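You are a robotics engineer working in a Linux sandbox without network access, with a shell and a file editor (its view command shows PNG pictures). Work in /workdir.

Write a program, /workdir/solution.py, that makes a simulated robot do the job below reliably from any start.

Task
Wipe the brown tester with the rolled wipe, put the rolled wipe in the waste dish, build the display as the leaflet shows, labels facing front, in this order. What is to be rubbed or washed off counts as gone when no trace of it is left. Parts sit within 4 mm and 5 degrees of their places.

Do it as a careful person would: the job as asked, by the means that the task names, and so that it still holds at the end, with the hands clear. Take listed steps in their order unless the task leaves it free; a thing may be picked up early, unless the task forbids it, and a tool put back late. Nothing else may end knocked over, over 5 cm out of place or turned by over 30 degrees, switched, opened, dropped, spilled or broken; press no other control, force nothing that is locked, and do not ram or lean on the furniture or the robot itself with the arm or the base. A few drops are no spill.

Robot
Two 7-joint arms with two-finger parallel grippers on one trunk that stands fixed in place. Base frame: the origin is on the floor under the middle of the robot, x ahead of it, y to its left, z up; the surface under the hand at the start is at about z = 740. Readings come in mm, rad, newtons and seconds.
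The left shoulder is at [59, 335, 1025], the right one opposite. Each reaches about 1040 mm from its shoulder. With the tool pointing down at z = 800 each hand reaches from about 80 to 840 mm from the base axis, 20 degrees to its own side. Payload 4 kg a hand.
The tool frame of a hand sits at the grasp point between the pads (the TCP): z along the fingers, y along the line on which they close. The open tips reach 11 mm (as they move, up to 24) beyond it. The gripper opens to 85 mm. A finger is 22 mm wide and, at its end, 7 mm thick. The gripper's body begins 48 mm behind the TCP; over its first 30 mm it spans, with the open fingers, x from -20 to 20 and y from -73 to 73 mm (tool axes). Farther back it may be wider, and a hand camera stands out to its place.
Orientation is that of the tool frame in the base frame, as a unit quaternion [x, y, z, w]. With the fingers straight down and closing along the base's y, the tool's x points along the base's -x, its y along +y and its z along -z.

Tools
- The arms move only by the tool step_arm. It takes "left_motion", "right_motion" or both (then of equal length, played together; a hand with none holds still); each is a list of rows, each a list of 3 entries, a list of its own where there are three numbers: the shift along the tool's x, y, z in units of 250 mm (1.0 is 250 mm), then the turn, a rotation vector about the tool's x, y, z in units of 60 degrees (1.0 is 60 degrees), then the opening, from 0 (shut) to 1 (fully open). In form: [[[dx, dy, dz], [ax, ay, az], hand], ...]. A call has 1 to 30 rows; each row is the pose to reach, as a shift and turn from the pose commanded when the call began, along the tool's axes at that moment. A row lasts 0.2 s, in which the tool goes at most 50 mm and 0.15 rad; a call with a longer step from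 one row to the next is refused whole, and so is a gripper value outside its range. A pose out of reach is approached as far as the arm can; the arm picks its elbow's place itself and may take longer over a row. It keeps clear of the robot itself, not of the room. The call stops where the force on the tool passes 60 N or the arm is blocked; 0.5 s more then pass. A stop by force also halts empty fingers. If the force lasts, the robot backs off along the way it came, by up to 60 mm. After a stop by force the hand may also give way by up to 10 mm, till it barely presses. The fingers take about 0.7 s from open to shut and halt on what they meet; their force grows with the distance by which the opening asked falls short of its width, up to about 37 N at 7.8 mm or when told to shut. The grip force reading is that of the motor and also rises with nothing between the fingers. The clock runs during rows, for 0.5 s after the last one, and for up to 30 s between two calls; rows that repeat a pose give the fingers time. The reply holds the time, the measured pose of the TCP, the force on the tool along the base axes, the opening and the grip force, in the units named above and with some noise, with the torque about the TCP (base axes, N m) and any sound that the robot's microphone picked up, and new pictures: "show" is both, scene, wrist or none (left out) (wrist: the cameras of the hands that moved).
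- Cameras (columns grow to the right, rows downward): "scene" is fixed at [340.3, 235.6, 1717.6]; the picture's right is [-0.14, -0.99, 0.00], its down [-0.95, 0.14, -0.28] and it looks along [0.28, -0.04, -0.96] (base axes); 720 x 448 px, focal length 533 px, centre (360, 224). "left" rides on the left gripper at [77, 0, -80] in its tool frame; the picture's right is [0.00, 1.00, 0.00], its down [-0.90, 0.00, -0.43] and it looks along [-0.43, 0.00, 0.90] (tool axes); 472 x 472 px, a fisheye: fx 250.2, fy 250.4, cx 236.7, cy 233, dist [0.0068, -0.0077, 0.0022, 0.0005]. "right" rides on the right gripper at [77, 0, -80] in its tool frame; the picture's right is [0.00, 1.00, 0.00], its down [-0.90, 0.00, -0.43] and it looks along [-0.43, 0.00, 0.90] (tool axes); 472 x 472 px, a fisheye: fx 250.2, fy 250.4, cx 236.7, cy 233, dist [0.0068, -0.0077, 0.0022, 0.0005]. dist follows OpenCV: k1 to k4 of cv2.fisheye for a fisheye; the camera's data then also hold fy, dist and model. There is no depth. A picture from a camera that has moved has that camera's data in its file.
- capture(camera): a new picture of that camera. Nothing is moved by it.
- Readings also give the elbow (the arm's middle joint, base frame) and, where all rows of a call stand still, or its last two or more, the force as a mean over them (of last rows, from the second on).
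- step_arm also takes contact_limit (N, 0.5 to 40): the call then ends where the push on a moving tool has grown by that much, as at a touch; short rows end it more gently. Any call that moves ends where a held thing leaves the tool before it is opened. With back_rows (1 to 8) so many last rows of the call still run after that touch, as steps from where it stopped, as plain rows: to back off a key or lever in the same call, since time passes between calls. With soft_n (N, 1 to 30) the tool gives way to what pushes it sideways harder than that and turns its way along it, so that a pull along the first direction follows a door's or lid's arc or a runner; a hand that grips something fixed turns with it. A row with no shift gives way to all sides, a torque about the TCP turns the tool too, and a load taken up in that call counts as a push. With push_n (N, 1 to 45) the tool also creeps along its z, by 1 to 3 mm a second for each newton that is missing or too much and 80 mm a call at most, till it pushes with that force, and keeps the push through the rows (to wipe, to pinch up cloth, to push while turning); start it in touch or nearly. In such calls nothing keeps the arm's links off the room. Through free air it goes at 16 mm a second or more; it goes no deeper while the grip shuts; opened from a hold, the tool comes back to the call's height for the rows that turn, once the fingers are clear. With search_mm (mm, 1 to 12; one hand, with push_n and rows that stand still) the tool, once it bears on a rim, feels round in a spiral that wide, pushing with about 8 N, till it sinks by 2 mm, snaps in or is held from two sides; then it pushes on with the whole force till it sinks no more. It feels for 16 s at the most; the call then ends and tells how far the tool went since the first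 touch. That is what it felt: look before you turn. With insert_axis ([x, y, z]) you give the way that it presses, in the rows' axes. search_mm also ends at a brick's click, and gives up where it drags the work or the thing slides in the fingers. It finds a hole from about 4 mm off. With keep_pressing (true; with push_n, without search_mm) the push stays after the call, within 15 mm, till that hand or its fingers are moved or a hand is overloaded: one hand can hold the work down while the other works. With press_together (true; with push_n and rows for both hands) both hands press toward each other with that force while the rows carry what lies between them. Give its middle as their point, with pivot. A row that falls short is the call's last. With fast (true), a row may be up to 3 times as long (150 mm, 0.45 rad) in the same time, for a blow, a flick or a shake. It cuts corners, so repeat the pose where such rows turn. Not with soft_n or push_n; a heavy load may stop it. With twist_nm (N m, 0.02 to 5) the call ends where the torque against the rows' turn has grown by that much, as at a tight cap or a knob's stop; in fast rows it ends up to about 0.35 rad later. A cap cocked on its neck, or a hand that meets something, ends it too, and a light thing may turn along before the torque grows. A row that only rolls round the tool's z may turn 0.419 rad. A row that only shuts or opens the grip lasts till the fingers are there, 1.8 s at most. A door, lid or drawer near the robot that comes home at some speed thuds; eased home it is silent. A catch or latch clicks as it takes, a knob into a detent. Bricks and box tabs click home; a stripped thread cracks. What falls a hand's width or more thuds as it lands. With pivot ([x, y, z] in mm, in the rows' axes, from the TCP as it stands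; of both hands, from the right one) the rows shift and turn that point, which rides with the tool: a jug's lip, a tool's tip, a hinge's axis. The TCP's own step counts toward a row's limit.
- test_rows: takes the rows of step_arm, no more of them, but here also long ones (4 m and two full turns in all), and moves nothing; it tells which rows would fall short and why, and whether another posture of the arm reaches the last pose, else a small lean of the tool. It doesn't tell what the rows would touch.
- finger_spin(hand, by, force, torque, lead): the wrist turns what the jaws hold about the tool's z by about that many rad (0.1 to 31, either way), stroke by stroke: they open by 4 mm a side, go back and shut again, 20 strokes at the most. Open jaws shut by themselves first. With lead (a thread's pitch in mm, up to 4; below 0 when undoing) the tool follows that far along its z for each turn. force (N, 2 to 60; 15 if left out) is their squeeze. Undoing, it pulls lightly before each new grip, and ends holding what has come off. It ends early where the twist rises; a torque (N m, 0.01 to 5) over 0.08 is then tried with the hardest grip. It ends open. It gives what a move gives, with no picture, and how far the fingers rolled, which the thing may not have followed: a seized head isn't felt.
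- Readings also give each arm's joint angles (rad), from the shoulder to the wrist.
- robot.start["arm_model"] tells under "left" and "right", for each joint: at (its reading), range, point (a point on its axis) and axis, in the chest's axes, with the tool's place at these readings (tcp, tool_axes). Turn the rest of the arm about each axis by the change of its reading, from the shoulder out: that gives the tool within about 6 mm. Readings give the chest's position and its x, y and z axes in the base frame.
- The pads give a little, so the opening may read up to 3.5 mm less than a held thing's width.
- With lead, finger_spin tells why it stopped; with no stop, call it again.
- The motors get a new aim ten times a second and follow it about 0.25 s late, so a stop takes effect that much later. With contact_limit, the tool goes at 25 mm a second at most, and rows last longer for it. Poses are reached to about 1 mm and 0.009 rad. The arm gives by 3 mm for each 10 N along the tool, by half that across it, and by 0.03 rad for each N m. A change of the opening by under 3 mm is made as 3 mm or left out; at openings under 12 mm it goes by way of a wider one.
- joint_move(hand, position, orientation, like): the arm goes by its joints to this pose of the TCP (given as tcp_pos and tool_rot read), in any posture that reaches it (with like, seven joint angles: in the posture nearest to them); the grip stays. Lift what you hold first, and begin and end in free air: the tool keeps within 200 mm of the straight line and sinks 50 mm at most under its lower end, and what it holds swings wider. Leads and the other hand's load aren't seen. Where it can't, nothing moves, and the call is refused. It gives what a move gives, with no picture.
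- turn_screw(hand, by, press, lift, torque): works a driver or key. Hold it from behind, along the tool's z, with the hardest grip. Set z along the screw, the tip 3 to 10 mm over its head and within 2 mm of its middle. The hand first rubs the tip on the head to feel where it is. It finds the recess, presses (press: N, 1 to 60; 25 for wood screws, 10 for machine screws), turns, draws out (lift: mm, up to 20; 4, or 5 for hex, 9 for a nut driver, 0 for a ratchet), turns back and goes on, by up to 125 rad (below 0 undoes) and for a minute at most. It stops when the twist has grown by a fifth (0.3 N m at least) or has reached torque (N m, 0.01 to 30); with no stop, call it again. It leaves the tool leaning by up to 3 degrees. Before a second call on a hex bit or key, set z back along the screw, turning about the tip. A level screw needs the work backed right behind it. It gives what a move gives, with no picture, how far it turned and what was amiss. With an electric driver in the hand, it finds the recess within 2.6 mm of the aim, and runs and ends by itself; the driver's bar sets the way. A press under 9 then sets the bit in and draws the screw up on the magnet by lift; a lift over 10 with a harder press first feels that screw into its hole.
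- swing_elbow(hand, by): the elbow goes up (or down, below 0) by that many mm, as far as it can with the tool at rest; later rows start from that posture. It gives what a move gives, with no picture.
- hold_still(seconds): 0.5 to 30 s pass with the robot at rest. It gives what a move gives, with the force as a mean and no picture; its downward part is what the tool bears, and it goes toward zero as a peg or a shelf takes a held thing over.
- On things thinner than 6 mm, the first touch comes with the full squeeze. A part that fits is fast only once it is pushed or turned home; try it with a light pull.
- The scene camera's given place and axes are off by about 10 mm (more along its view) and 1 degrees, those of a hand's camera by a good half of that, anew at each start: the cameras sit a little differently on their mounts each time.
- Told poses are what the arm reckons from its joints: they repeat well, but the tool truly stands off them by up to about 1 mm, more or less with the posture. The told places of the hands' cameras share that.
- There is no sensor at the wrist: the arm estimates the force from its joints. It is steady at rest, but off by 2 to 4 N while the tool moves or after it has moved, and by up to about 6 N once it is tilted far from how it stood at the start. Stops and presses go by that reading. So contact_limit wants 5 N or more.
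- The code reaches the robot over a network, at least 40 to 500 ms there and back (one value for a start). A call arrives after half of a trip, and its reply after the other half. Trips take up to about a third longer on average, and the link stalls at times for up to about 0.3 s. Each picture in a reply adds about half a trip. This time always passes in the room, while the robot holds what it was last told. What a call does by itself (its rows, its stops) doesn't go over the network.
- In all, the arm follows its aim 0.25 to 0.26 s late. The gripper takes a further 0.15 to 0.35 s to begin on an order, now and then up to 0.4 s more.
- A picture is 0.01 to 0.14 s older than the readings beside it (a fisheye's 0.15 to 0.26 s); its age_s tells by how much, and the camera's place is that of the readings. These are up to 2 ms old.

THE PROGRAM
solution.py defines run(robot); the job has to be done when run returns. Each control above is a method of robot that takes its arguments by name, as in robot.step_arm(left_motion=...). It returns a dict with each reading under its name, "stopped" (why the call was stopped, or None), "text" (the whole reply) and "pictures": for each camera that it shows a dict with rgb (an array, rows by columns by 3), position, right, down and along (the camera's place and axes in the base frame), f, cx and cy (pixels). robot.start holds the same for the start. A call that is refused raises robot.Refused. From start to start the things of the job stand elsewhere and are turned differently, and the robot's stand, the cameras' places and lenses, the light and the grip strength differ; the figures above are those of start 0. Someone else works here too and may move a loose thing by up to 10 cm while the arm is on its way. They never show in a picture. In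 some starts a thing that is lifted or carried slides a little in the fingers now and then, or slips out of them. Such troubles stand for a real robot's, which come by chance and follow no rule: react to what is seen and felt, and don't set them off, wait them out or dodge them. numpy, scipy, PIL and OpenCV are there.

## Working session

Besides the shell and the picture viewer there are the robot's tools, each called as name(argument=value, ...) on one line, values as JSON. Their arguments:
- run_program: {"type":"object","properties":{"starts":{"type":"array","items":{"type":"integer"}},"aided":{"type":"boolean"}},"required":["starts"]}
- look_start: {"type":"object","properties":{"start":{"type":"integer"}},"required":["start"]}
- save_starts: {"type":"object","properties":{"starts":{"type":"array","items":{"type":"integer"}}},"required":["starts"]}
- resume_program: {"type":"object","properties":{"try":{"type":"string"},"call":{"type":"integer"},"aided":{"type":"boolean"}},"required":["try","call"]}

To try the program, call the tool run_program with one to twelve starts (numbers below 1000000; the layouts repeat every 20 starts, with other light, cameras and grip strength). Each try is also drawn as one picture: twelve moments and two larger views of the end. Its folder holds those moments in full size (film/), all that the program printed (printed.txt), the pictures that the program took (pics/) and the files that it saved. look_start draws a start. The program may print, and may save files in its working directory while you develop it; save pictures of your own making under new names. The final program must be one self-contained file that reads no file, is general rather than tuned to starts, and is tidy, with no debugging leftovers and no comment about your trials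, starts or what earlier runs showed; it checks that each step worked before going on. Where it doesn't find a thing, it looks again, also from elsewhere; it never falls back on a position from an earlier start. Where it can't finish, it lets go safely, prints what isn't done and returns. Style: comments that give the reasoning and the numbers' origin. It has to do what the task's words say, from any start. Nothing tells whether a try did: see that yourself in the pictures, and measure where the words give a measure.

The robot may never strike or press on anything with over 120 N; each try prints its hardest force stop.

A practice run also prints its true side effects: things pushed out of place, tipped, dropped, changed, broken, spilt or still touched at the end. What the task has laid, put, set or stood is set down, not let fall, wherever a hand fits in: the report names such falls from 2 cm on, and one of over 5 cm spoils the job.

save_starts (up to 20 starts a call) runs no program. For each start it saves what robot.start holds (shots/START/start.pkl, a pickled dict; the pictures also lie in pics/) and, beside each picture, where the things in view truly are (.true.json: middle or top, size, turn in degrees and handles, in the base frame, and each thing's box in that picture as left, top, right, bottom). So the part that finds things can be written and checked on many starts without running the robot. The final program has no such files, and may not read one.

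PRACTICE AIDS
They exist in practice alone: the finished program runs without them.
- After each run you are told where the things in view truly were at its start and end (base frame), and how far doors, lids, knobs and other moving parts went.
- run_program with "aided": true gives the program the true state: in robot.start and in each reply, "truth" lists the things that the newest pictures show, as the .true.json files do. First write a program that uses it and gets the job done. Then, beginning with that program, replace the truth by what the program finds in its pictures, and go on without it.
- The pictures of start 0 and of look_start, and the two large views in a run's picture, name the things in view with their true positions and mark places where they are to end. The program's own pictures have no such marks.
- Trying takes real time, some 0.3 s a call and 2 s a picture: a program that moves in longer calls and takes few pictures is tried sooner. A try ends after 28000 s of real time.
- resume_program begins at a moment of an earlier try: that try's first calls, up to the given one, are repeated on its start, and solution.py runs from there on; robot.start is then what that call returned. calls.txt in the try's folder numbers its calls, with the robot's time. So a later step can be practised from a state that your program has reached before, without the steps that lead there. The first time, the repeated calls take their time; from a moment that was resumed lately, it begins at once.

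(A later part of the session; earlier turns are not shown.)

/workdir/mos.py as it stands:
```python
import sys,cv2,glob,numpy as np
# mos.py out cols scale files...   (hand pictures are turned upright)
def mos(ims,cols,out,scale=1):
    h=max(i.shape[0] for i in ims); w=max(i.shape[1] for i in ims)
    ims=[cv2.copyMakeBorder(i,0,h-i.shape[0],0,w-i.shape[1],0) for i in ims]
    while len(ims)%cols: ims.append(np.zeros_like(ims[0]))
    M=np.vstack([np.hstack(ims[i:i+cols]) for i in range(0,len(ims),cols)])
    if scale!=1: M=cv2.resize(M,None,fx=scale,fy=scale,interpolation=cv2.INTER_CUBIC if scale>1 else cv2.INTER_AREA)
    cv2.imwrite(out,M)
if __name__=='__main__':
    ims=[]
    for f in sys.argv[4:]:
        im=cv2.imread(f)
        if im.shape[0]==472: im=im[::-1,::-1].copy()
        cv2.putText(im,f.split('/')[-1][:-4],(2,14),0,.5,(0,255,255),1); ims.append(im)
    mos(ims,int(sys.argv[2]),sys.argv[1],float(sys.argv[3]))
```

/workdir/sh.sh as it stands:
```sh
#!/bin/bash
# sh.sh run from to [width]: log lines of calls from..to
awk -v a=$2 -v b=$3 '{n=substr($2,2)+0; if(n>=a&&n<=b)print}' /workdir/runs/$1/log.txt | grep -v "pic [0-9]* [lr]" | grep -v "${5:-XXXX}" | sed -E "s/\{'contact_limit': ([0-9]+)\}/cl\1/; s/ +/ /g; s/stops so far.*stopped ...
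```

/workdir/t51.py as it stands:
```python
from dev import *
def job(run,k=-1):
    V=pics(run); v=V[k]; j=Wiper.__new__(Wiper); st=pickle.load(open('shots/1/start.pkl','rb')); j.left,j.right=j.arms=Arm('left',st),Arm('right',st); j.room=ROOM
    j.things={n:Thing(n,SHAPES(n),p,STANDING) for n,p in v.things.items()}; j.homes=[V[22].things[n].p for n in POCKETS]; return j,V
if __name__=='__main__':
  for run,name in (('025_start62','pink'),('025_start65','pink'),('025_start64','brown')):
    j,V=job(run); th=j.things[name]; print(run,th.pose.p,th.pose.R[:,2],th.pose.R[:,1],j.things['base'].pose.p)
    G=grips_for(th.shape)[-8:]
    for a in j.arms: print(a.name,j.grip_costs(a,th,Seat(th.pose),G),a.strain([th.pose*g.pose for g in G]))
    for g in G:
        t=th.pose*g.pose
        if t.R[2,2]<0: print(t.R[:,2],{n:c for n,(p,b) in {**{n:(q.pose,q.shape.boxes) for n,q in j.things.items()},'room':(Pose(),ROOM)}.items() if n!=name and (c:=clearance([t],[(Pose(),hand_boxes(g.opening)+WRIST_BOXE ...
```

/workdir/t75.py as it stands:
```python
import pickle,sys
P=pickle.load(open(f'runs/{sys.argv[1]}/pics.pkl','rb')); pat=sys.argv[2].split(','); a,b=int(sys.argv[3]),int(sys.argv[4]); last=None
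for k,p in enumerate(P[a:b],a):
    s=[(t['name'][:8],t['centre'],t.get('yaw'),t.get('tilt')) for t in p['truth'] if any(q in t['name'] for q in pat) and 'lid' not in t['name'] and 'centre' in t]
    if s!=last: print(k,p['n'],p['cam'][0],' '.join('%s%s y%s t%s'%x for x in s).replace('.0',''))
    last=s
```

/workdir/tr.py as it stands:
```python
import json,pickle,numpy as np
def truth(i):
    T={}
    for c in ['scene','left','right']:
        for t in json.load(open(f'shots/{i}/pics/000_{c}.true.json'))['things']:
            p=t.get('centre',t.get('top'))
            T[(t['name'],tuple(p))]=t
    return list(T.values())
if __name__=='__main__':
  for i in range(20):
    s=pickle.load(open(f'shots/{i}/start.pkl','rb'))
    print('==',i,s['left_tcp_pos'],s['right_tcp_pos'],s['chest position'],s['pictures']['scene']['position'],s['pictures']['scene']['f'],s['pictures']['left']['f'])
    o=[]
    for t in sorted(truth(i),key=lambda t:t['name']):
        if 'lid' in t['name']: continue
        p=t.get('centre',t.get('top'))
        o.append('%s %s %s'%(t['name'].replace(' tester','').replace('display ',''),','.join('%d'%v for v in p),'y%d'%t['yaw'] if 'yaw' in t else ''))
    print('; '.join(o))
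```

```bash
cd /workdir && ./sh.sh 038_start110 44 112 190 "FIT anchored" | grep -v "FIT two_views\|<listcomp>\|settle/move\|sweep/travel" | sed -E 's/ q\[[^]]*\]//' | head -50; python3 t75.py 038_start110 tester 18 50 | cut -c1-250 | head; ls t*.py | tr '\n' ' '; cat t67.py
```

```text
#44 look/travel R26 [475.2 -255.5 945.2] o85.1 F[-1.2 -1.9 2.7] 
#45 look/travel R25 [503.5 10.4 881.8] o85.1 F[1.8 1.6 2.3] 
#46 look/travel R3 [503.8 20.5 879.5] o85.1 F[1.9 -2.6 2.9] 
#47 FIT settle_label/refit SHORT [18] sup 0.78 n 129 (584.2 -76.0 747.8 y-103.7 t0.1) d [-0.1 -0.5 0.1 0. -0. 0.5]
#47 FIT settle_label/refit SHORT [0, 1, 2, 3, 4, 5, 6, 7, 8, 18] sup 0.62 n 1113 (584.7 -76.2 747.5 y-103.9 t0.1) d [-0. -0. -0.2 -0. -0. 0.2]
#47 READ_LABEL brown 0.99 yaw -104
#47 PLAN brown left tilt 0 width 55 -> (507.0 120.0 740.0 y-45.0 t0.0)
#48 park/travel R26 [476.7 -244.4 943.9] o85.1 F[-1.5 0.2 1.5] 
#49 park/travel R25 [450.4 -509.9 1007.8] o85.1 F[-1.7 1.4 1.6] 
#50 park/travel R3 [449.6 -520.1 1009.9] o85.1 F[-0.9 1.7 2. ] 
#51 grasp/travel L28 [585.4 -75.9 914.4] o70.4 F[-2.4 2. 1.4] 
#52 FIT sighted/refit SHORT [19] sup 0.55 n 141 (585.0 -77.2 747.7 y-103.5 t0.1) d [0.9 0.5 0.1 0. -0. 0.4]
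#52 FIT sighted/refit SHORT [1, 2, 3, 4, 5, 6, 7, 8, 18, 19] sup 0.60 n 1141 (584.6 -76.3 747.5 y-104.2 t0.1) d [0.2 -0.1 0. 0. -0. -0.3]
#53 grasp/move cl12 L4 [584.3 -76.3 854.1] o70.4 F[-1.8 1. 1.4] 
#54 FIT sighted/refit SHORT [20] sup 0.72 n 142 (585.0 -77.1 747.8 y-103.9 t0.1) d [0.6 0.6 0.3 0. 0. 0.3]
#54 FIT sighted/refit SHORT [2, 3, 4, 5, 6, 7, 8, 18, 19, 20] sup 0.60 n 1138 (584.6 -76.6 747.5 y-104.4 t0.0) d [0.2 0.1 -0. 0. 0. -0.2]
#56 grasp/set_opening L1 [584.6 -76. 854.7] o54.4 F[-1.8 0.7 1.1] 
#57 pick/move L5 [585.1 -76.1 872.7] o54.4 F[-1.5 0.8 -1. ] 
#57 TRUTH brown [586.0, -76.0, 801.0] -103.0 -> [587.0, -76.0, 818.0] -103.0 tilt 0
#58 DROPPED brown carry/place/travel/play [array([575.5, 20.5, 897.3]), array([449.9, -519.9, 1009.9])]
#58 EXC in stand_at_station Dropped the brown is not where it was
#58 EXC in wipe_lid Dropped the brown is not where it was
#59 recover/lift L3 [575.1 20.3 937.3] o0.0 F[-1.7 2. -1.9] 
#59 TRUTH brown [587.0, -76.0, 818.0] -103.0 -> [570.0, -117.0, 776.0] 5.0 tilt 91
#60 recover/set_opening L1 [575.3 20.4 937.1] o30.1 F[-1.8 1.9 -2.1] 
#61 park/travel L24 [450.7 520. 1010. ] o30.1 F[-0.2 -0.1 -0.2] 
#62 look/travel R25 [500.6 -144. 997.5] o85.1 F[-1.4 1.2 2.2] 
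#63 look/travel R17 [532. 91.2 990.1] o85.1 F[-3.1 0.5 0.3] 
#65 look/travel R9 [568.8 -37.4 1003.8] o85.1 F[-0.7 -1.4 2.4] 
#67 look/travel R25 [587. -39.3 998. ] o85.1 F[-0.3 -0.4 0.2] 
#68 look/travel R18 [599.3 -40.3 994.4] o85.1 F[-2.1 0.9 -1.6] 
#69 FIT recover/find_again SHORT [21, 22, 23] sup 0.20 n 367 (573.7 21.5 748.0 y-78.2 t0.0) d [-1.2 -1.6 -0. 0. -0. -1.3]
#69 FIT recover/find_again TALL [21, 22, 23] sup 0.79 n 447 (740.2 -90.7 747.9 y-134.1 t0.1) d [0.3 0.2 -0. 0. 0. -1. ]
#69 RELOCATE brown 115 False (575.5 20.7 748.0 y-76.9 t0.0)
#81 RELOCATE brown 200 False (575.5 20.7 748.0 y-76.9 t0.0)
#82 park/travel R25 [450.1 -464.9 1008.4] o85.1 F[-1.2 -0.4 -0.2] 
#83 park/travel R7 [450.2 -520.3 1009.9] o85.1 F[-0.7 1.5 1.1] 
#95 FIT relocate/confirmed SHORT [21, 22, 23, 24, 25, 26, 27, 28, 29, 30, 31, 32, 33, 34, 35] sup 0.45 n 110 (875.8 -72.4 778.7 y-150.7 t98.8) d [-1.7 3.9 0.6 1.2 -0.1 1.3]
#95 FIT relocate/confirmed SHORT [21, 22, 23, 24, 25, 26, 27, 28, 29, 30, 31, 32, 33, 34, 35] sup 0.68 n 2 (947.1 129.8 831.3 y-76.7 t134.8) d [0.6 -0.4 0.1 0.3 1.1 0.1]
#95 RELOCATE brown 330 False (575.5 20.7 748.0 y-76.9 t0.0)
#108 EXC in find_again Trouble the brown can't be found
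#108 EXC in recover Trouble the brown can't be found
#108 RECOVER done
#108 PLAN brown left tilt 0 width 55 -> (507.0 120.0 740.0 y-45.0 t0.0)
#109 grasp/travel L22 [575.5 20.6 914.9] o70.4 F[0. 0.9 -0.9] 
#110 FIT sighted/refit SHORT [42] sup 0.07 n 113 (575.9 22.2 748.0 y-78.1 t0.0) d [-1.3 0.7 0. 0. -0. -1.2]
#111 grasp/move L2 [575.4 20.4 914.9] o70.4 F[-0.1 0.7 -1. ] 
#111 EXC in stand_at_station Moved the brown is not where it was
#111 EXC in wipe_lid Moved the brown is not where it was
#112 park/travel L24 [450.1 519.9 1010.2] o70.4 F[-1.1 0. -0.5] 
18 47 r brown te[586, -76, 801] y-103 t0 pink tes[707, -256, 816] y-105 t0 teal tes[742, -91, 816] y50 t0 orange t[697, -169, 816] y-91 t0 grey tes[626, -242, 801] y42 t0
21 64 r brown te[570, -117, 776] y5 t91 pink tes[707, -256, 816] y-105 t0 teal tes[742, -91, 816] y50 t0 orange t[697, -169, 816] y-91 t0 grey tes[626, -242, 801] y42 t0
t1.py t10.py t11.py t12.py t13.py t14.py t15.py t16.py t17.py t18.py t19.py t2.py t20.py t21.py t22.py t23.py t24.py t25.py t26.py t27.py t28.py t29.py t3.py t30.py t31.py t32.py t33.py t34.py t35.py t36.py t37.py t38.py t39.py t4.py t40.py t41.py t42.py t43.py t44.py t45.py t46.py t47.py t48.py t49.py t5.py t50.py t51.py t52.py t53.py t54.py t55.py t56.py t57.py t58.py t59.py t6.py t60.py t61.py t62.py t63.py t64.py t65.py t66.py t67.py t68.py t69.py t7.py t70.py t71.py t72.py t73.py t74.py t75.py t8.py t9.py tr.py from dev import *
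ims=[]
for a in sys.argv[1:]:
    run,ks=a.split(':'); P=pickle.load(open(f'runs/{run}/pics.pkl','rb'))
    for k in map(int,ks.split(',')):
        im=np.ascontiguousarray(gam(np.ascontiguousarray(P[k]['rgb'][...,::-1]))); cv2.putText(im,run[-3:]+':%d'%k,(5,20),0,.7,(0,255,255),2); ims.append(im)
while len(ims)%3: ims.append(0*ims[0])
cv2.imwrite('v/a.png',np.vstack([np.hstack(ims[i:i+3]) for i in range(0,len(ims),3)]))
```

```bash
cd /workdir && python3 t67.py 038_start110:21,22,23,24,25,26 && cat dev.py | head -60; grep -l "fallen_bottle" t*.py | tr '\n' ' '
```

```text
import sys,pickle,json,glob,time
src=''.join(open(f).read() for f in sorted(glob.glob('/workdir/src/[a-h]_*.py')))
exec(src)
from mos import mos
from geo import gam
np.set_printoptions(precision=2,suppress=True,linewidth=170)
def load(path,opening=85):
    mounts={'left':Pose(),'right':Pose()}; V=[]
    for p in pickle.load(open(path,'rb')):
        t=Pose(*p['tcp']); v=View(p['cam'],p,[(t,hand_boxes(p.get('opening',opening)))],mounts); v.tag=p['tag']; v.tcp=t; V.append(v)
    return V,mounts
def draw(v,items,scale=2,solids=(),crop=None):
    im=cv2.resize(gam(np.ascontiguousarray(v.lens['rgb'][...,::-1])),None,fx=scale,fy=scale,interpolation=cv2.INTER_CUBIC); al=[]
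    for sh,pose in items:
        P=pose.at(sh.outline(pose.local(v.camera.p))[0]); ok=v.sees(P,[*solids,(pose,sh.hiders)])
        for u,o in zip(v.project(P),ok):
            if o: cv2.circle(im,tuple(int(a) for a in ((u+.5)*scale-.5)*16),int(16*.8),(255,0,255) ,-1,cv2.LINE_AA,4); al.append(u)
    if crop:
        c=((np.min(al,0)+np.max(al,0))/2*scale).astype(int) if al else np.array([236*scale]*2); im=cv2.copyMakeBorder(im,crop,crop,crop,crop,0)[c[1]:c[1]+2*crop,c[0]:c[0]+2*crop]
    return np.ascontiguousarray(im[::-1,::-1])
import re
BY={1:120,2:20,3:20,4:20,5:220,6:20,7:20,8:20,9:120,10:120}
def refine_shape(build,P,free,groups,spread,windows=(4,3,2,1.5,1,1,1),verbose=True,reg=.05):
    # groups: list of [pose, views, solids]
    P=dict(P)
    for window in windows:
        sh=build(P); alt=[build({**P,k:P[k]+1e-3}) for k in free]; H=np.eye(len(free))*reg; g=np.zeros(len(free)); sup=[]
        for G in groups:
            f=Fit(sh,G[0],G[1],spread,G[2],windows=(window,window)); pose=f.pose; sup.append(f.support); G[3:]=[pose]
            if spread[0]>5: G[0]=pose
            Js=[];Jp=[];o=[];c=[]
            for v in G[1]:
                eye=pose.local(v.camera.p); pts=sh.outline(eye)[0]; seen=v.sees(pose.at(pts),[*G[2],(pose,sh.hiders)])
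                if not seen.any(): continue
                off,cr,sl=measure(sh,pose,v,G[2],window)
                D=[]
                for a in alt:
                    q=a.outline(eye)[0]; D.append((q-pts)[seen]/1e-3 if q.shape==pts.shape else 0*pts[seen])
                D=np.array(D); D[np.abs(D)>20]=0
                Js.append(np.einsum('kni,ni->nk',D,sl[:,:3])); Jp.append(sl); o.append(off); c.append(cr)
            if not o: continue
            Js,Jp,o,c=map(np.concatenate,(Js,Jp,o,c)); w=c/(1+(2*o/window)**2)/window**2
            A=Jp.T@(Jp*w[:,None])+np.diag(np.r_[spread[:3],np.radians(spread[3:])]**-2.); B=Jp.T@(Js*w[:,None])
            H+=Js.T@(Js*w[:,None])-B.T@np.linalg.solve(A,B); g+=Js.T@(w*o)
        d=np.linalg.solve(H,g)
        for k,x in zip(free,d): P[k]+=float(np.clip(x,-3,3))
        if verbose: print(window,'support %.3f'%np.mean(sup),'step %.2f'%np.abs(d).max())
    print({k:round(P[k],2) for k in free}); print('sd',np.sqrt(np.diag(np.linalg.inv(H))))
    return P
from tr import truth
BY[1]=170
def calibrated(i,run='016'):
    V,M=load(f'runs/{run}_start{i}/pics.pkl'); f=f'v/mount{run}_{i}.pkl'
    import os
    if not os.path.exists(f):
        pickle.dump({h:(lambda m:(m[0].p,m[0].R,m[1].p))(calibrate([v for v in V if v.hand==h],standing(625,BY[i%20],740,-90))) for h in M},open(f,'wb'))
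    for h,m in pickle.load(open(f,'rb')).items():
        M[h]=Pose(*m[:2])
        for v in V:
            if v.hand==h: v.told=v.told+(np.array([625,BY[i%20],740])-m[2])
t64.py 
```

View /workdir/v/a.png

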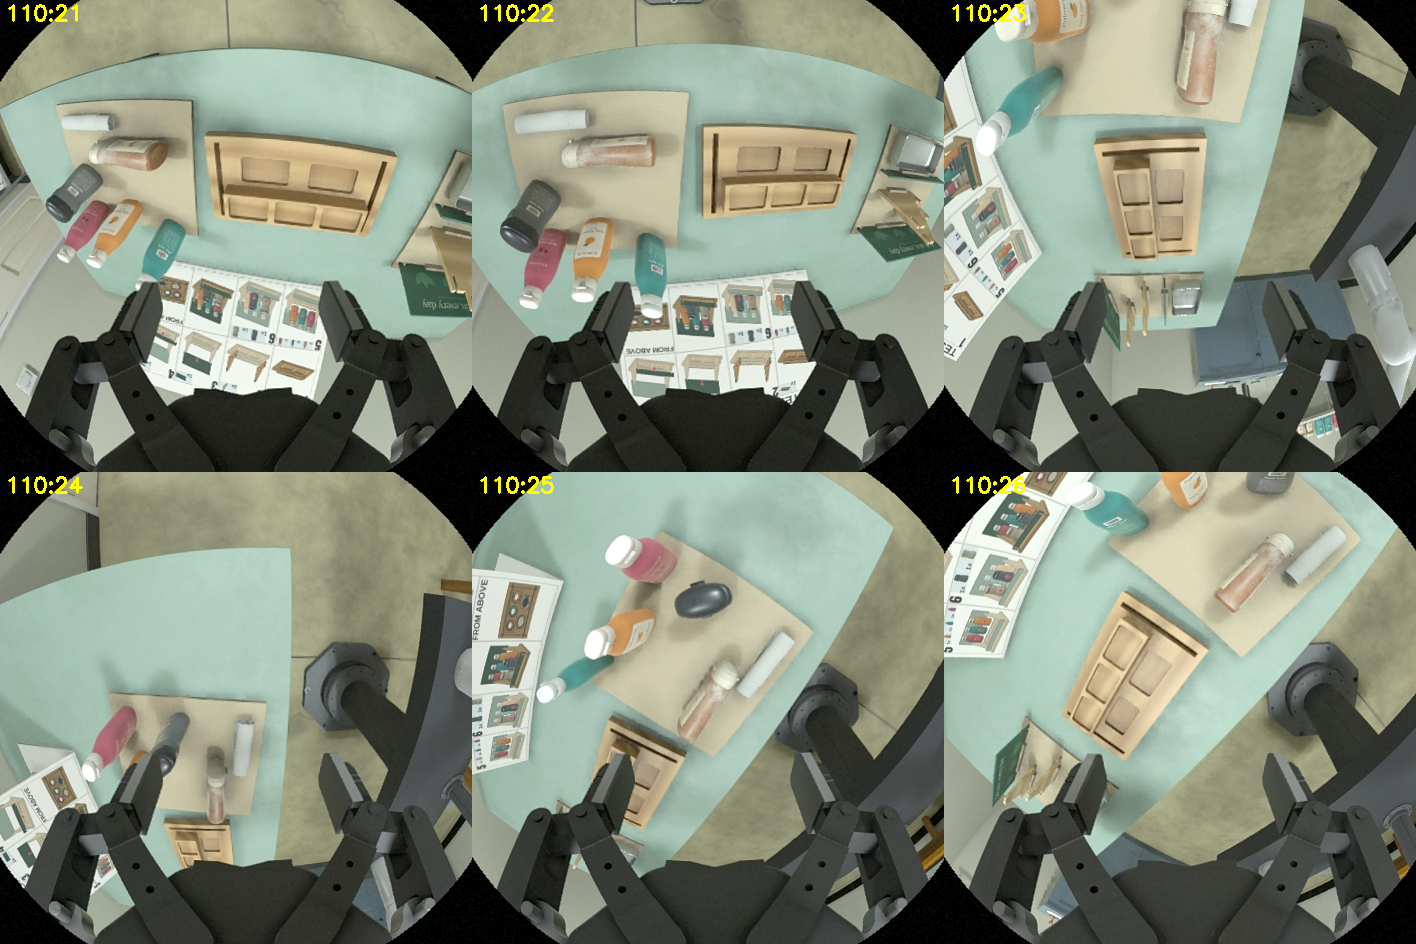

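```bash
cd /workdir && cat t64.py; grep -l "fallen_plate" t*.py | tr '\n' ' '; cat t71.py; grep -h "RELOCATE" runs/0[23]*/log.txt | wc -l
```

```text
from t51 import *
ims=[]
for run,name in (('033_start88','brown'),('033_start86','orange')):
    V=pics(run); L=open(f'runs/{run}/log.txt').read(); j,_=job(run); th=j.things[name]
    import re
    ks=[v.k for v in V if 'look_around' in v.tag][-3:]
    m=re.findall(r'FIND_AGAIN %s\((.*?) y'%name,L)[-1]
    import t60
    th.colours=t60.colours(run,name); th.pose=V[ks[0]].things[name]; ok=j.relocate(th,[V[k] for k in ks],115,[th]); print(ok,th.pose.p,m)
    for r in (115,200):
        G=fallen_bottle(th.shape,th.colours,PAPER_LABELS.get(name,0),[V[k] for k in ks],V[ks[0]].things[name].p[:2],r); print(r,len(G),[round(Fit(th.shape,g,[V[k] for k in ks],LYING,j.solids(skip=[th])).support,2) for g in G[:6]])
    ims.append(np.hstack([draw(V[k],[(th.shape,th.pose)],scale=2,crop=200) for k in ks]))
    pickle.dump({n:(t.pose.p,t.pose.R) for n,t in j.things.items()},open(f'v/{run}.pkl','wb'))
cv2.imwrite('v/a.png',np.vstack(ims))
t58.py t61.py import re,glob
n=0
for d in sorted(glob.glob('runs/0[2-3]*_start*')):
    try: L=open(d+'/log.txt').read().split('\n')
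    except: continue
    n+=1
    for i,l in enumerate(L):
        if 'DROPPED' in l and not any('INJECT' in x for x in L[max(0,i-6):i+1]):
            name=l.split()[3]; tr=[x for x in L[i:i+25] if 'TRUTH '+name in x]; pre=[x for x in L[max(0,i-25):i] if 'TRUTH '+name in x]
            print(d[5:],name,l.split()[4] if name not in('first','second') else l.split()[5],re.sub(r'array|[()\[\]]| +',' ',l[l.index('['):]).replace('  ','')[:62],'|',tr[0][tr[0].index('->'):] if tr else '')
print(n)
173
```

```bash
cd /workdir && cat src/g_wipe.py src/h_run.py; sed -n 1,145p src/a_geometry.py | grep -n "^def \|^class \|    def "
```

```text
# ---------------------------------------------------------------------------
# Wiping. The right hand holds the brown tester, the left one the wipe.
# ---------------------------------------------------------------------------

# The tool in the axes of the spot that it rubs (z into the surface). It leans by 30 degrees,
# so that the corner of the fingertips, which the wipe covers, follows the tester's curves.
RUBBING = Pose(-turn(Y, 30) @ FINGERTIP, turn(Y, 30))
# For the lid the tester is held across its middle, nearly level so that the camera is clear of
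# the left hand. For the sides it is held by its rounded top.
LID_GRIPS = [Grip(68 * Z, tool_axes(yaw, 78), SHORT.width(72, yaw), 20) for yaw in (90, 270)]
CAP_GRIPS = [Grip(104 * Z, tool_axes(yaw, 0), 53.5, 20, wobble=1.5) for yaw in (90, 270)]
SPINS = (-90, 0, 90, 180)  # narrow and wide sides in turn, within the last joint's range


def blueness(colours, percent=50):
    return np.percentile(np.log(colours[..., 2] / colours[..., 0]), percent)


class Station:
    """A place on the strip of table to wipe at. The left hand works from the side of `bearing`."""

    def __init__(self, y, bearing):
        self.upright = standing(STRIP_X - 3, y, TABLE, bearing - 90)
        self.seats = [Seat(self.upright * standing(0, 0, 0, yaw)) for yaw in (0, 180)]
        # Leaning by 50 degrees toward the right hand, the tester offers its side to the left one.
        self.lean = self.upright.R @ turn(X, 50) @ turn(Z, -12)
        self.inward = self.lean @ turn(X, 90)
        self.waiting = self.on_lid(self.upright, -70) + 170 * Y
        self.watching = Pose(self.upright.p + 13 * Z, self.inward) * Pose((-100, 55, -90))

    @staticmethod
    def on_lid(tester, depth, across=0):
        """The left tool, leaning toward its own side, with its fingertips `depth` under the lid's top."""
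        return Pose(tester.at((across, 0, SHORT.height - depth)), turn(Z, -90) @ DOWN) * RUBBING

    def holder(self, spin, hold):
        """The right tool, spun about its axis, such that the edge of the tester's foot rests on the table.

        Pressed on, the tester would swing between the fingers; the table stops that.
        """
        R = self.lean @ turn(Z, spin + 90) @ DOWN
        foot = self.upright.p - (SHORT.skin @ (R @ hold.R)[2]).min() * Z
        return Pose(foot - R @ hold.p, R)

    def on_side(self, tester, z, depth):
        """The left tool, with its fingertips `depth` under the tester's skin at height z."""
        inward = self.inward[:, 2]
        radius = (SHORT.surface(max(z, 4), np.arange(0, 360, 5)) * FLAT @ (inward @ tester.R)).max()
        return Pose(tester.at((0, 0, z)) + (depth - radius) * inward, self.inward) * RUBBING


class Wiper(Builder):
    """Wipes the brown tester's lid and its four sides, and throws the wipe away."""

    station = None

    def station_cost(self, station):
        """Both arms work most easily near y = 120; what counts more is room for the hands and the tester."""
        hold = CAP_GRIPS[0].hold
        holders = [station.holder(spin, hold) for spin in range(0, 360, 45)]
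        rubbers = [station.on_side(holders[0] * hold, z, 0) for z in (0, 95)]
        solids = self.solids(skip=[self.things["brown"], self.left.load])
        gaps = [clearance(poses, body, solids) for poses, body in (
            ([station.upright * LID_GRIPS[0].pose, *holders], [(Pose(), hand_boxes(70) + WRIST_BOXES)]),
            ([station.waiting, station.watching, *rubbers], [(Pose(), hand_boxes(4) + WRIST_BOXES)]),
            ([station.upright], [(Pose(), SHORT.boxes)]))]
        return abs(station.upright.p[1] - 120) / 50 + (np.maximum(1 - np.concatenate(gaps) / 25, 0) ** 2).sum() * 4

    def stand_at_station(self):
        """Brings the brown tester to a station unless it stands at one."""
        brown = self.things["brown"]
        if self.station and not self.holder(brown):
            offsets = np.abs([seat.pose.offset(brown.pose) for seat in self.station.seats])
            if (offsets < (6, 6, 3, 0.1, 0.1, 0.15)).all(1).any():
                return
        middle = self.things["base"].pose.p[1]
        stations = [Station(middle + shift, bearing) for shift in range(-100, 101, 20) for bearing in (52, 45, 59)]
        self.station = min(stations, key=self.station_cost)
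        if not brown.has_fallen and not self.holder(brown):
            self.settle_label(brown)
        self.carry(brown, self.station.seats)

    def take_wipe(self):
        wipe, grips = self.things["wipe"], grips_for(WIPE)
        if not self.left.load:
            costs = self.pick_costs(self.left, wipe, grips)
            if np.isinf(costs.min()):
                raise Trouble("the left hand can't get at the wipe")
            self.pick(self.left, wipe, grips[costs.argmin()], 60)
            self.left.hold = grips[0].hold  # it is limp, and hangs alike from every pinch

    def hover(self, grips):
        """Brings the right hand over the tester, for that grip which has the camera toward the left hand."""
        brown = self.things["brown"]
        grip = max(grips, key=lambda grip: (brown.pose * grip.pose).R[:, 0] @ self.station.upright.R[:, 1])
        tool, self.right.opening = brown.pose * grip.pose + 60 * Z, grip.opening
        self.lean_into(self.right, tool, tool.p)
        return grip

    def hold_tester(self, grips):
        """With the wipe in the left hand, the right one takes hold of the tester at its station."""
        self.stand_at_station()
        self.take_wipe()
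        self.travel(self.left, self.station.waiting)
        self.grasp(self.right, self.things["brown"], self.hover(grips))

    def touch(self, tool_at):
        """The depth at which the wipe bears on the tester; `tool_at` gives the left tool for a depth."""
        for _ in range(2):
            self.move(self.left, tool_at(-10), 15)
            touched = self.move(self.left, tool_at(12), 2, contact_limit=7)
            depth = (self.left.pose.at(FINGERTIP) - tool_at(0).at(FINGERTIP)) @ (tool_at(1).p - tool_at(0).p)
            if touched and depth > -6:
                return depth
        raise Trouble("the wipe doesn't meet the tester where it should")

    def rub_lid(self, press):
        """Strokes across the lid, `press` mm deeper than the first touch."""
        left, brown = self.left, self.things["brown"]
        self.hold_tester(LID_GRIPS)
        above = Station.on_lid(brown.pose, -50)
        self.move(left, above)
        depth = self.touch(lambda depth: Station.on_lid(brown.pose, depth)) + press
        # The arm lags by a row, so each end of a stroke is given twice.
        strokes = [Station.on_lid(brown.pose, depth, across) for across in (20, 20, -20, -20) * 6 + (0,)]
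        self.play({left: strokes + chain([strokes[-1], above, self.station.waiting])})
        self.release(self.right)

    def lid_is_clean(self):
        """Dust is matt. The highlights of a clean lid are 15 % brighter than the rest, those of a dusty one 7 %."""
        brown = self.things["brown"]
        self.hover(CAP_GRIPS)
        view = self.snap(self.right)
        if not self.refit(brown, [view]):
            raise Moved(brown)
        points = level_grid(20, 11, SHORT.height - 1)
        points = points[np.linalg.norm(points[..., :2] / (20, 11), axis=-1) < 1]
        brightness = view.colours(view.project(brown.pose.at(points))).mean(-1)
        return np.percentile(brightness, 98) > 1.11 * np.median(brightness)

    def wipe_lid(self):
        for press in (0.5, 1.5):
            self.rub_lid(press)
            if self.lid_is_clean():
                return
        self.doubts.append("dust may be left on the brown tester's lid")

    def watch(self, spin):
        """The colours of the side that is up, by height (mm) and angle.

        The picture of a narrow side also tells how the tester sits in the fingers.
        """
        view = self.snap(self.left)
        pose = self.gauge(self.right, [view])
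        if spin % 180:
            self.right.hold = self.right.pose.inverse() * pose
        middle = 90 * round(azimuth(pose.local(view.camera.p)) / 90)
        points = SHORT.surface(np.arange(100)[:, None], middle + np.arange(-30, 31, 3))
        return view.colours(view.project(pose.at(points))) + 1

    def side_is_clean(self, spin, white):
        """Dust turns the brown grey all over, a highlight only in places, so the brownest fifth of a band counts.

        In blueness that is 0.6 or more under the label's white when it is clean, and 0.5 at most when it is dusty.
        """
        colours = self.watch(spin)
        label = 4 + np.diff(np.median(colours[4:19, :, 1], 1)).argmax()  # the height at which the label begins
        bands = ((8, 22), (30, 48), (56, 72), (82, 88)) if spin % 180 else ((label - 3, label - 1), (81, 87))
        return all(blueness(colours[low:high], 20) < white - 0.55 for low, high in bands)

    def rub_side(self, spin, press):
        """Strokes along one side, `press` mm deeper than the first touch."""
        left, right, station = self.left, self.right, self.station
        if spin % 180 == 0:  # between the table and the wipe the tester swings back into line with the fingers
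            right.hold = right.hold.turned(turn(Y, np.degrees(np.arcsin(right.hold.R[0, 2]))), PINCH)
        holder = station.holder(spin, right.hold)
        tester = holder * right.hold
        self.play({right: straight(right.aim, holder, 8), left: straight(left.aim, station.on_side(tester, 30, -35))})
        depth = self.touch(lambda depth: station.on_side(tester, 30, depth)) + press
        top = 86 if spin % 180 else 95  # the right hand's fingers cover the narrow sides from z = 96 on
        self.play({left: [station.on_side(tester, z, depth) for z in (0, 0, 32, 64, top, top, 64, 32) * 6]})
        if spin % 180:
            # Under the fingers there is no room for a stroke, so the tester is rolled under the wipe.
            angles = (0, 0) + (15, 30, 10, -10, -30, -15, 0) * 5
            holders = [holder * Pose(R=turn(Z, angle)) + 4 * Z for angle in angles]  # its foot clear of the table
            rubbers = [station.on_side(pose * right.hold, top, depth) for pose in holders]
            self.play({right: holders, left: [station.on_side(tester, 64, depth), *rubbers[1:]]})
        self.play({left: chain([left.aim, station.on_side(tester, 60, -35), station.watching])})
        self.lift(right, 20)

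    def roll_to(self, spin, now):
        """Rolls the lifted tester from one spin to another; a row that only rolls may turn by 24 degrees."""
        angles = np.linspace(0, now - spin, abs(now - spin) // 22 + 2)
        self.play({self.right: [self.right.aim * Pose(R=turn(Z, angle)) for angle in angles[1:]]})

    def wipe_sides(self):
        left, right = self.arms
        self.hold_tester(CAP_GRIPS)
        self.lift(right, 30)
        tool = self.station.holder(0, right.hold) + 25 * Z
        self.lean_into(right, tool, (tool * right.hold).p)
        self.travel(left, self.station.watching)
        white = blueness(self.watch(0)[20:32])  # the label's plain lower part
        for before, spin in zip((0, *SPINS), SPINS):
            self.roll_to(spin, before)
            if spin % 180:
                self.watch(spin)
            for press in (1.5, 2.5, 3.5):
                self.rub_side(spin, press)
                if self.side_is_clean(spin, white):
                    break
            else:
                self.doubts.append("dust may be left on a side of the brown tester")
        self.roll_to(0, SPINS[-1])
        self.move(right, self.station.holder(0, right.hold))

    def dish_is_filled(self, bearing):
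        """The wipe's creases show: the log brightness changes by 0.028 a mm or more, on the bare floor by 0.015."""
        dish = self.things["dish"]
        view = self.look(self.left, dish, dish.pose.at(DISH.edges[0]), bearing, 70, 230)
        brightness = np.log(view.colours(view.project(dish.pose.at(level_grid(60, 20, 8)))).mean(-1) + 10)
        return np.hypot(*np.gradient(cv2.GaussianBlur(brightness, (0, 0), 1.5))).mean() > 0.021

    def discard_wipe(self):
        left, dish, wipe = self.left, self.things["dish"], self.things["wipe"]
        self.take_wipe()
        if not self.refit(dish, [self.look(left, dish, dish.pose.at(DISH.edges[0]), 180, 65, 300)]):
            raise Moved(dish)
        seat, grips = Seat(dish.pose + 5 * Z, hover=(0, 0, 80)), grips_for(WIPE)
        grip = grips[self.grip_costs(left, dish, seat, grips).argmin()]
        self.travel(left, seat.pose * grip.backed(80))
        self.move(left, seat.pose * grip.pose, 20)
        left.hold, wipe.pose = grip.hold, seat.pose
        self.release(left, 18)  # opened any wider, the fingers would wedge in the dish
        with contextlib.suppress(NoWay):
            if self.dish_is_filled(180) or self.dish_is_filled(120):
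                return
        if self.relocate(wipe, self.look_around(left, wipe, dish.pose.p), 200, [wipe]):
            raise Trouble("the wipe fell beside the dish")
        self.doubts.append("the wipe was not seen in the dish")

    def put_aside(self):
        """The clean tester waits on the tray, with its label to the front."""
        brown, front = self.things["brown"], self.things["base"].pose.yaw
        if self.right.load:
            self.park(self.left)
            self.lift(self.right, 25)
            self.carry(brown, [min(self.stops(brown), key=lambda stop: abs(wrap(stop.pose.yaw - front)) / 60
                                   + 2 * (stop.pose.p[2] == TABLE)
                                   + self.grip_costs(self.right, brown, stop, [self.right.grip])[0])])


def run(robot):
    job = Wiper(robot)
    steps = [("find the things", job.survey), ("wipe the brown tester's lid", job.wipe_lid),
             ("wipe the brown tester's sides", job.wipe_sides), ("put the wipe in the waste dish", job.discard_wipe),
             ("set the brown tester aside", job.put_aside),
             *((f"set the {name} in the display", job.install, name) for name in SEATS),
             ("check the display", job.review)]
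    for done, (_, *step) in enumerate(steps):
        try:
            job.insist(*step)
        except Trouble as trouble:
            print(f"Stopped: {trouble}. Not done: {'; '.join(words for words, *_ in steps[done:])}.")
            break
    job.let_go()
    for doubt in job.doubts:
        print(f"Not confirmed: {doubt}.")
25:def unit(v):
29:def turn(axis, degrees):
33:def spin(rotation_vector):
37:def rotation_vector(matrix):
41:def azimuth(v):
45:def wrap(degrees, period=360):
49:class Pose:
52:    def __init__(self, p=(0, 0, 0), R=np.eye(3)):
55:    def __mul__(self, other):
58:    def __add__(self, shift):
61:    def inverse(self):
64:    def at(self, points):
67:    def local(self, points):
70:    def nudged(self, d):
74:    def offset(self, other):
78:    def turned(self, R, about=None):
82:    def toward(self, other, share):
86:    def yaw(self):
90:    def tilt(self):
94:def standing(x, y, z, yaw):
98:def box(x, y, z):
103:def level_grid(x, y, z):
108:def in_sight(eye, points, solids):
121:def blocks(solids):
127:def clearance(poses, body, solids, enough=40):
```

```bash
cd /workdir && cat t51.py t60.py t61.py; for f in runs/0[23]*/log.txt; do grep "RELOCATE" $f | awk -v r=$(dirname $f | cut -c6-) '{print r,$2,$4,$5,$6,$7,$8,$9,$10,$11,$12}' ; done | awk '{k=$1" "$3; c[k]++; if(c[k]<=3)print}' | sed -E 's/\.[0-9]//g' | cut -c1-80 | awk '{printf "%s | ", $0} NR%2==0{print ""}' | head -70
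```

```text
from dev import *
def job(run,k=-1):
    V=pics(run); v=V[k]; j=Wiper.__new__(Wiper); st=pickle.load(open('shots/1/start.pkl','rb')); j.left,j.right=j.arms=Arm('left',st),Arm('right',st); j.room=ROOM
    j.things={n:Thing(n,SHAPES(n),p,STANDING) for n,p in v.things.items()}; j.homes=[V[22].things[n].p for n in POCKETS]; return j,V
if __name__=='__main__':
  for run,name in (('025_start62','pink'),('025_start65','pink'),('025_start64','brown')):
    j,V=job(run); th=j.things[name]; print(run,th.pose.p,th.pose.R[:,2],th.pose.R[:,1],j.things['base'].pose.p)
    G=grips_for(th.shape)[-8:]
    for a in j.arms: print(a.name,j.grip_costs(a,th,Seat(th.pose),G),a.strain([th.pose*g.pose for g in G]))
    for g in G:
        t=th.pose*g.pose
        if t.R[2,2]<0: print(t.R[:,2],{n:c for n,(p,b) in {**{n:(q.pose,q.shape.boxes) for n,q in j.things.items()},'room':(Pose(),ROOM)}.items() if n!=name and (c:=clearance([t],[(Pose(),hand_boxes(g.opening)+WRIST_BOXES)],[(p,b)])[0].round(1))<15})
from t51 import *
def colours(run,name):
    j,V=job(run,18); th=j.things[name]; th.views=V[9:18] if isinstance(th.shape,Plate) else V[:9]
    c=Thing(None,th.shape,th.pose,STANDING,th.views); del j.things[name]; j.enter(name,[c]); return c.colours
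def case(run,name,nth=0):
    V=pics(run); ks=[v.k for v in V if 'look_around' in v.tag and 'find_again' in v.tag]
    groups=[]
    for k in ks:
        if groups and k==groups[-1][-1]+1: groups[-1].append(k)
        else: groups.append([k])
    ks=groups[nth][:3]; j,_=job(run,ks[0]); th=j.things[name]; th.colours=colours(run,name); vs=[V[k] for k in ks]; t=time.time()
    ok=j.relocate(th,vs,115,[th]); f=Fit(th.shape,th.pose,vs,th.spread,j.solids(skip=[th]))
    print(run,name,ok,th.pose.p,'tilt %.0f sup %.2f  %.0fs'%(th.pose.tilt,f.support,time.time()-t))
    return np.hstack([draw(v,[(th.shape,th.pose)],scale=1,crop=110) for v in (vs*3)[:3]])
if __name__=='__main__':
    R=[case(*a) for a in (('024_start64','header'),('025_start61','first cheek'),('025_start66','second cheek'),('025_start62','pink'),('025_start64','orange'),('025_start65','pink'),('026_start72','brown'),('026_start72','orange',2))]
    cv2.imwrite('v/a.png',np.hstack([np.vstack(R[:4]),np.vstack(R[4:])]))
from t60 import *
import dev
run,name='025_start61','first cheek'
V=pics(run); ks=[v.k for v in V if 'look_around' in v.tag][:3]; j,_=job(run,ks[0]); th=j.things[name]; th.colours=colours(run,name); vs=[V[k] for k in ks]
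known=[(t.pose,t.shape) for t in j.things.values() if t is not th]
for reach in (130,135):
  G=fallen_plate(CHEEK,th.colours,known,vs,th.pose.p[:2],reach); so=j.solids(skip=[th])
  low,high=CHEEK.boxes[0]; core=[(Pose((low + high) / 2 * FLAT + (high[2] - 10) * Z), [box(1, 1, 1)])]
  F=sorted([Fit(CHEEK,g,vs,LYING,so) for g in G],key=lambda f:-f.support)
  print(len(G),[(f.pose.p.round(),round(f.support,2),clearance([f.pose],core,so).round(1)) for f in F[:3]])
print(ks,[v.k for v in V if 'look_around' in v.tag and 'find_again' in v.tag][:8])
print(j.relocate(th,vs,115,[th]),th.pose.p)
for seed in range(1,6):
    dev.np.random.default_rng0=np.random.default_rng
    G=fallen_plate(CHEEK,th.colours,known,vs,np.array([563.74+seed,309.99]),135)
    F=sorted([Fit(CHEEK,g,vs,LYING,so) for g in G],key=lambda f:-f.support); print([round(f.support,2) for f in F[:8]])
024_start64 #202 header 115 False (680 19 831 y-89 t1)  | 024_start64 #215 header 200 False (680 19 831 y-89 t1)  | 
024_start64 #229 header 330 False (680 19 831 y-89 t1)  | 025_start61 #59 first cheek 115 False (563 310 748 y-35 t0) | 
025_start61 #72 first cheek 200 False (563 310 748 y-35 t0) | 025_start61 #85 first cheek 330 False (563 310 748 y-35 t0) | 
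025_start62 #167 pink 115 True (528 -136 754 y0 t91)  | 025_start64 #225 orange 115 True (658 -143 764 y-64 t91)  | 
025_start64 #225 brown 115 True (575 -256 763 y123 t92)  | 025_start65 #168 pink 115 True (621 61 766 y-106 t92)  | 
025_start65 #168 brown 115 True (624 -1 747 y-106 t0)  | 025_start66 #80 second cheek 115 False (624 129 748 y-0 t0) | 
025_start66 #92 second cheek 200 False (624 129 748 y-0 t0) | 025_start66 #105 second cheek 330 False (624 129 748 y-0 t0) | 
026_start72 #340 orange 115 True (727 -221 747 y-73 t0)  | 026_start72 #340 brown 115 True (564 -158 765 y-90 t93)  | 
026_start72 #381 orange 115 False (648 135 748 y-89 t0)  | 026_start72 #393 orange 200 True (639 115 783 y41 t72)  | 
027_start62 #8 pink 115 True (528 -136 756 y0 t91)  | 027_start62 #19 pink 115 True (521 -150 762 y-176 t93)  | 
028_start65 #8 pink 115 True (622 61 764 y-106 t91)  | 028_start65 #8 brown 115 True (624 -1 747 y-106 t0)  | 
029_start61 #8 first cheek 115 True (487 339 750 y20 t86) | 030_start61 #8 first cheek 115 True (590 143 826 y110 t133) | 
031_start65 #8 pink 115 True (622 61 764 y-106 t91)  | 031_start65 #8 brown 115 True (624 -1 747 y-105 t0)  | 
031_start65 #19 teal 115 True (816 -29 760 y-151 t92)  | 032_start61 #6 first cheek 115 True (624 64 749 y-0 t0) | 
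033_start81 #145 rail 115 False (540 328 748 y-85 t0)  | 033_start81 #158 rail 200 True (534 356 778 y-90 t70)  | 
033_start81 #172 rail 115 False (532 358 782 y-90 t71)  | 033_start81 #367 brown 115 False (572 146 748 y-90 t0)  | 
033_start81 #379 brown 200 False (572 146 748 y-90 t0)  | 033_start81 #392 brown 330 False (572 146 748 y-90 t0)  | 
033_start82 #104 header 115 True (725 372 761 y-84 t80)  | 033_start82 #114 header 115 False (775 372 761 y-84 t80)  | 
033_start82 #126 header 200 True (726 371 761 y-85 t80)  | 033_start83 #102 header 115 False (677 20 748 y-89 t0)  | 
033_start83 #114 header 200 False (677 20 748 y-89 t0)  | 033_start83 #128 header 330 False (677 20 748 y-89 t0)  | 
033_start84 #133 rail 115 True (545 330 772 y-85 t3)  | 033_start84 #183 pink 115 True (582 -372 768 y141 t97)  | 
033_start84 #307 brown 115 False (567 -129 748 y-59 t0)  | 033_start84 #319 brown 200 False (567 -129 748 y-59 t0)  | 
033_start84 #334 brown 330 False (567 -129 748 y-59 t0)  | 033_start85 #103 header 115 True (811 271 744 y-97 t81)  | 
033_start86 #138 rail 115 True (535 146 782 y-96 t166)  | 033_start86 #354 orange 115 True (603 -20 791 y47 t96)  | 
033_start87 #61 first cheek 115 True (616 -115 754 y21 t43) | 033_start87 #100 first cheek 115 True (620 -119 750 y7 t89) | 
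033_start87 #127 first cheek 115 True (620 -120 749 y7 t89) | 033_start88 #259 brown 115 False (600 65 748 y-90 t0)  | 
033_start88 #272 brown 200 False (600 65 748 y-90 t0)  | 033_start88 #285 brown 330 True (594 69 793 y19 t96)  | 
034_start89 #402 brown 115 True (499 -110 757 y-110 t93)  | 035_start103 #454 grey 115 False (565 -219 748 y-82 t0)  | 
035_start103 #467 grey 200 False (565 -219 748 y-82 t0)  | 035_start103 #481 grey 330 True (908 -131 785 y22 t83)  | 
037_start108 #189 brown 115 True (581 -188 747 y-62 t0)  | 037_start108 #392 brown 115 False (581 -120 748 y-69 t0)  | 
037_start108 #404 brown 200 False (581 -120 748 y-69 t0)  | 037_start109 #377 orange 115 True (653 -142 774 y172 t92)  | 
037_start110 #237 second cheek 115 False (665 415 748 y-92 t0) | 037_start110 #250 second cheek 200 True (663 395 748 y-91 t0) | 
037_start110 #284 header 115 True (762 458 747 y-91 t5)  | 038_start103 #273 rail 115 True (604 339 745 y-91 t0)  | 
038_start109 #246 header 115 True (759 398 746 y-111 t5)  | 038_start109 #345 teal 115 True (699 -81 747 y-100 t0)  | 
038_start110 #69 brown 115 False (575 20 748 y-76 t0)  | 038_start110 #81 brown 200 False (575 20 748 y-76 t0)  | 
038_start110 #95 brown 330 False (575 20 748 y-76 t0)  | 038_start36 #267 header 115 True (715 451 771 y-94 t98)  | 
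038_start36 #277 header 115 True (743 452 763 y-94 t90)  | 038_start36 #287 header 115 True (757 472 758 y-94 t85)  | 
038_start52 #206 first cheek 115 False (623 419 748 y-72 t0) | 038_start52 #219 first cheek 200 False (623 419 748 y-72 t0) | 
038_start52 #233 first cheek 330 True (715 296 814 y2 t92) | 038_start84 #61 brown 115 True (589 -165 747 y-51 t0)  | 
038_start84 #264 header 115 True (753 337 747 y-88 t5)  | 038_start84 #375 teal 115 True (706 -170 747 y-81 t0)  | 
038_start89 #242 header 115 True (758 400 747 y-111 t5)  | 038_start91 #248 header 115 True (761 406 747 y-88 t5)  | 
```

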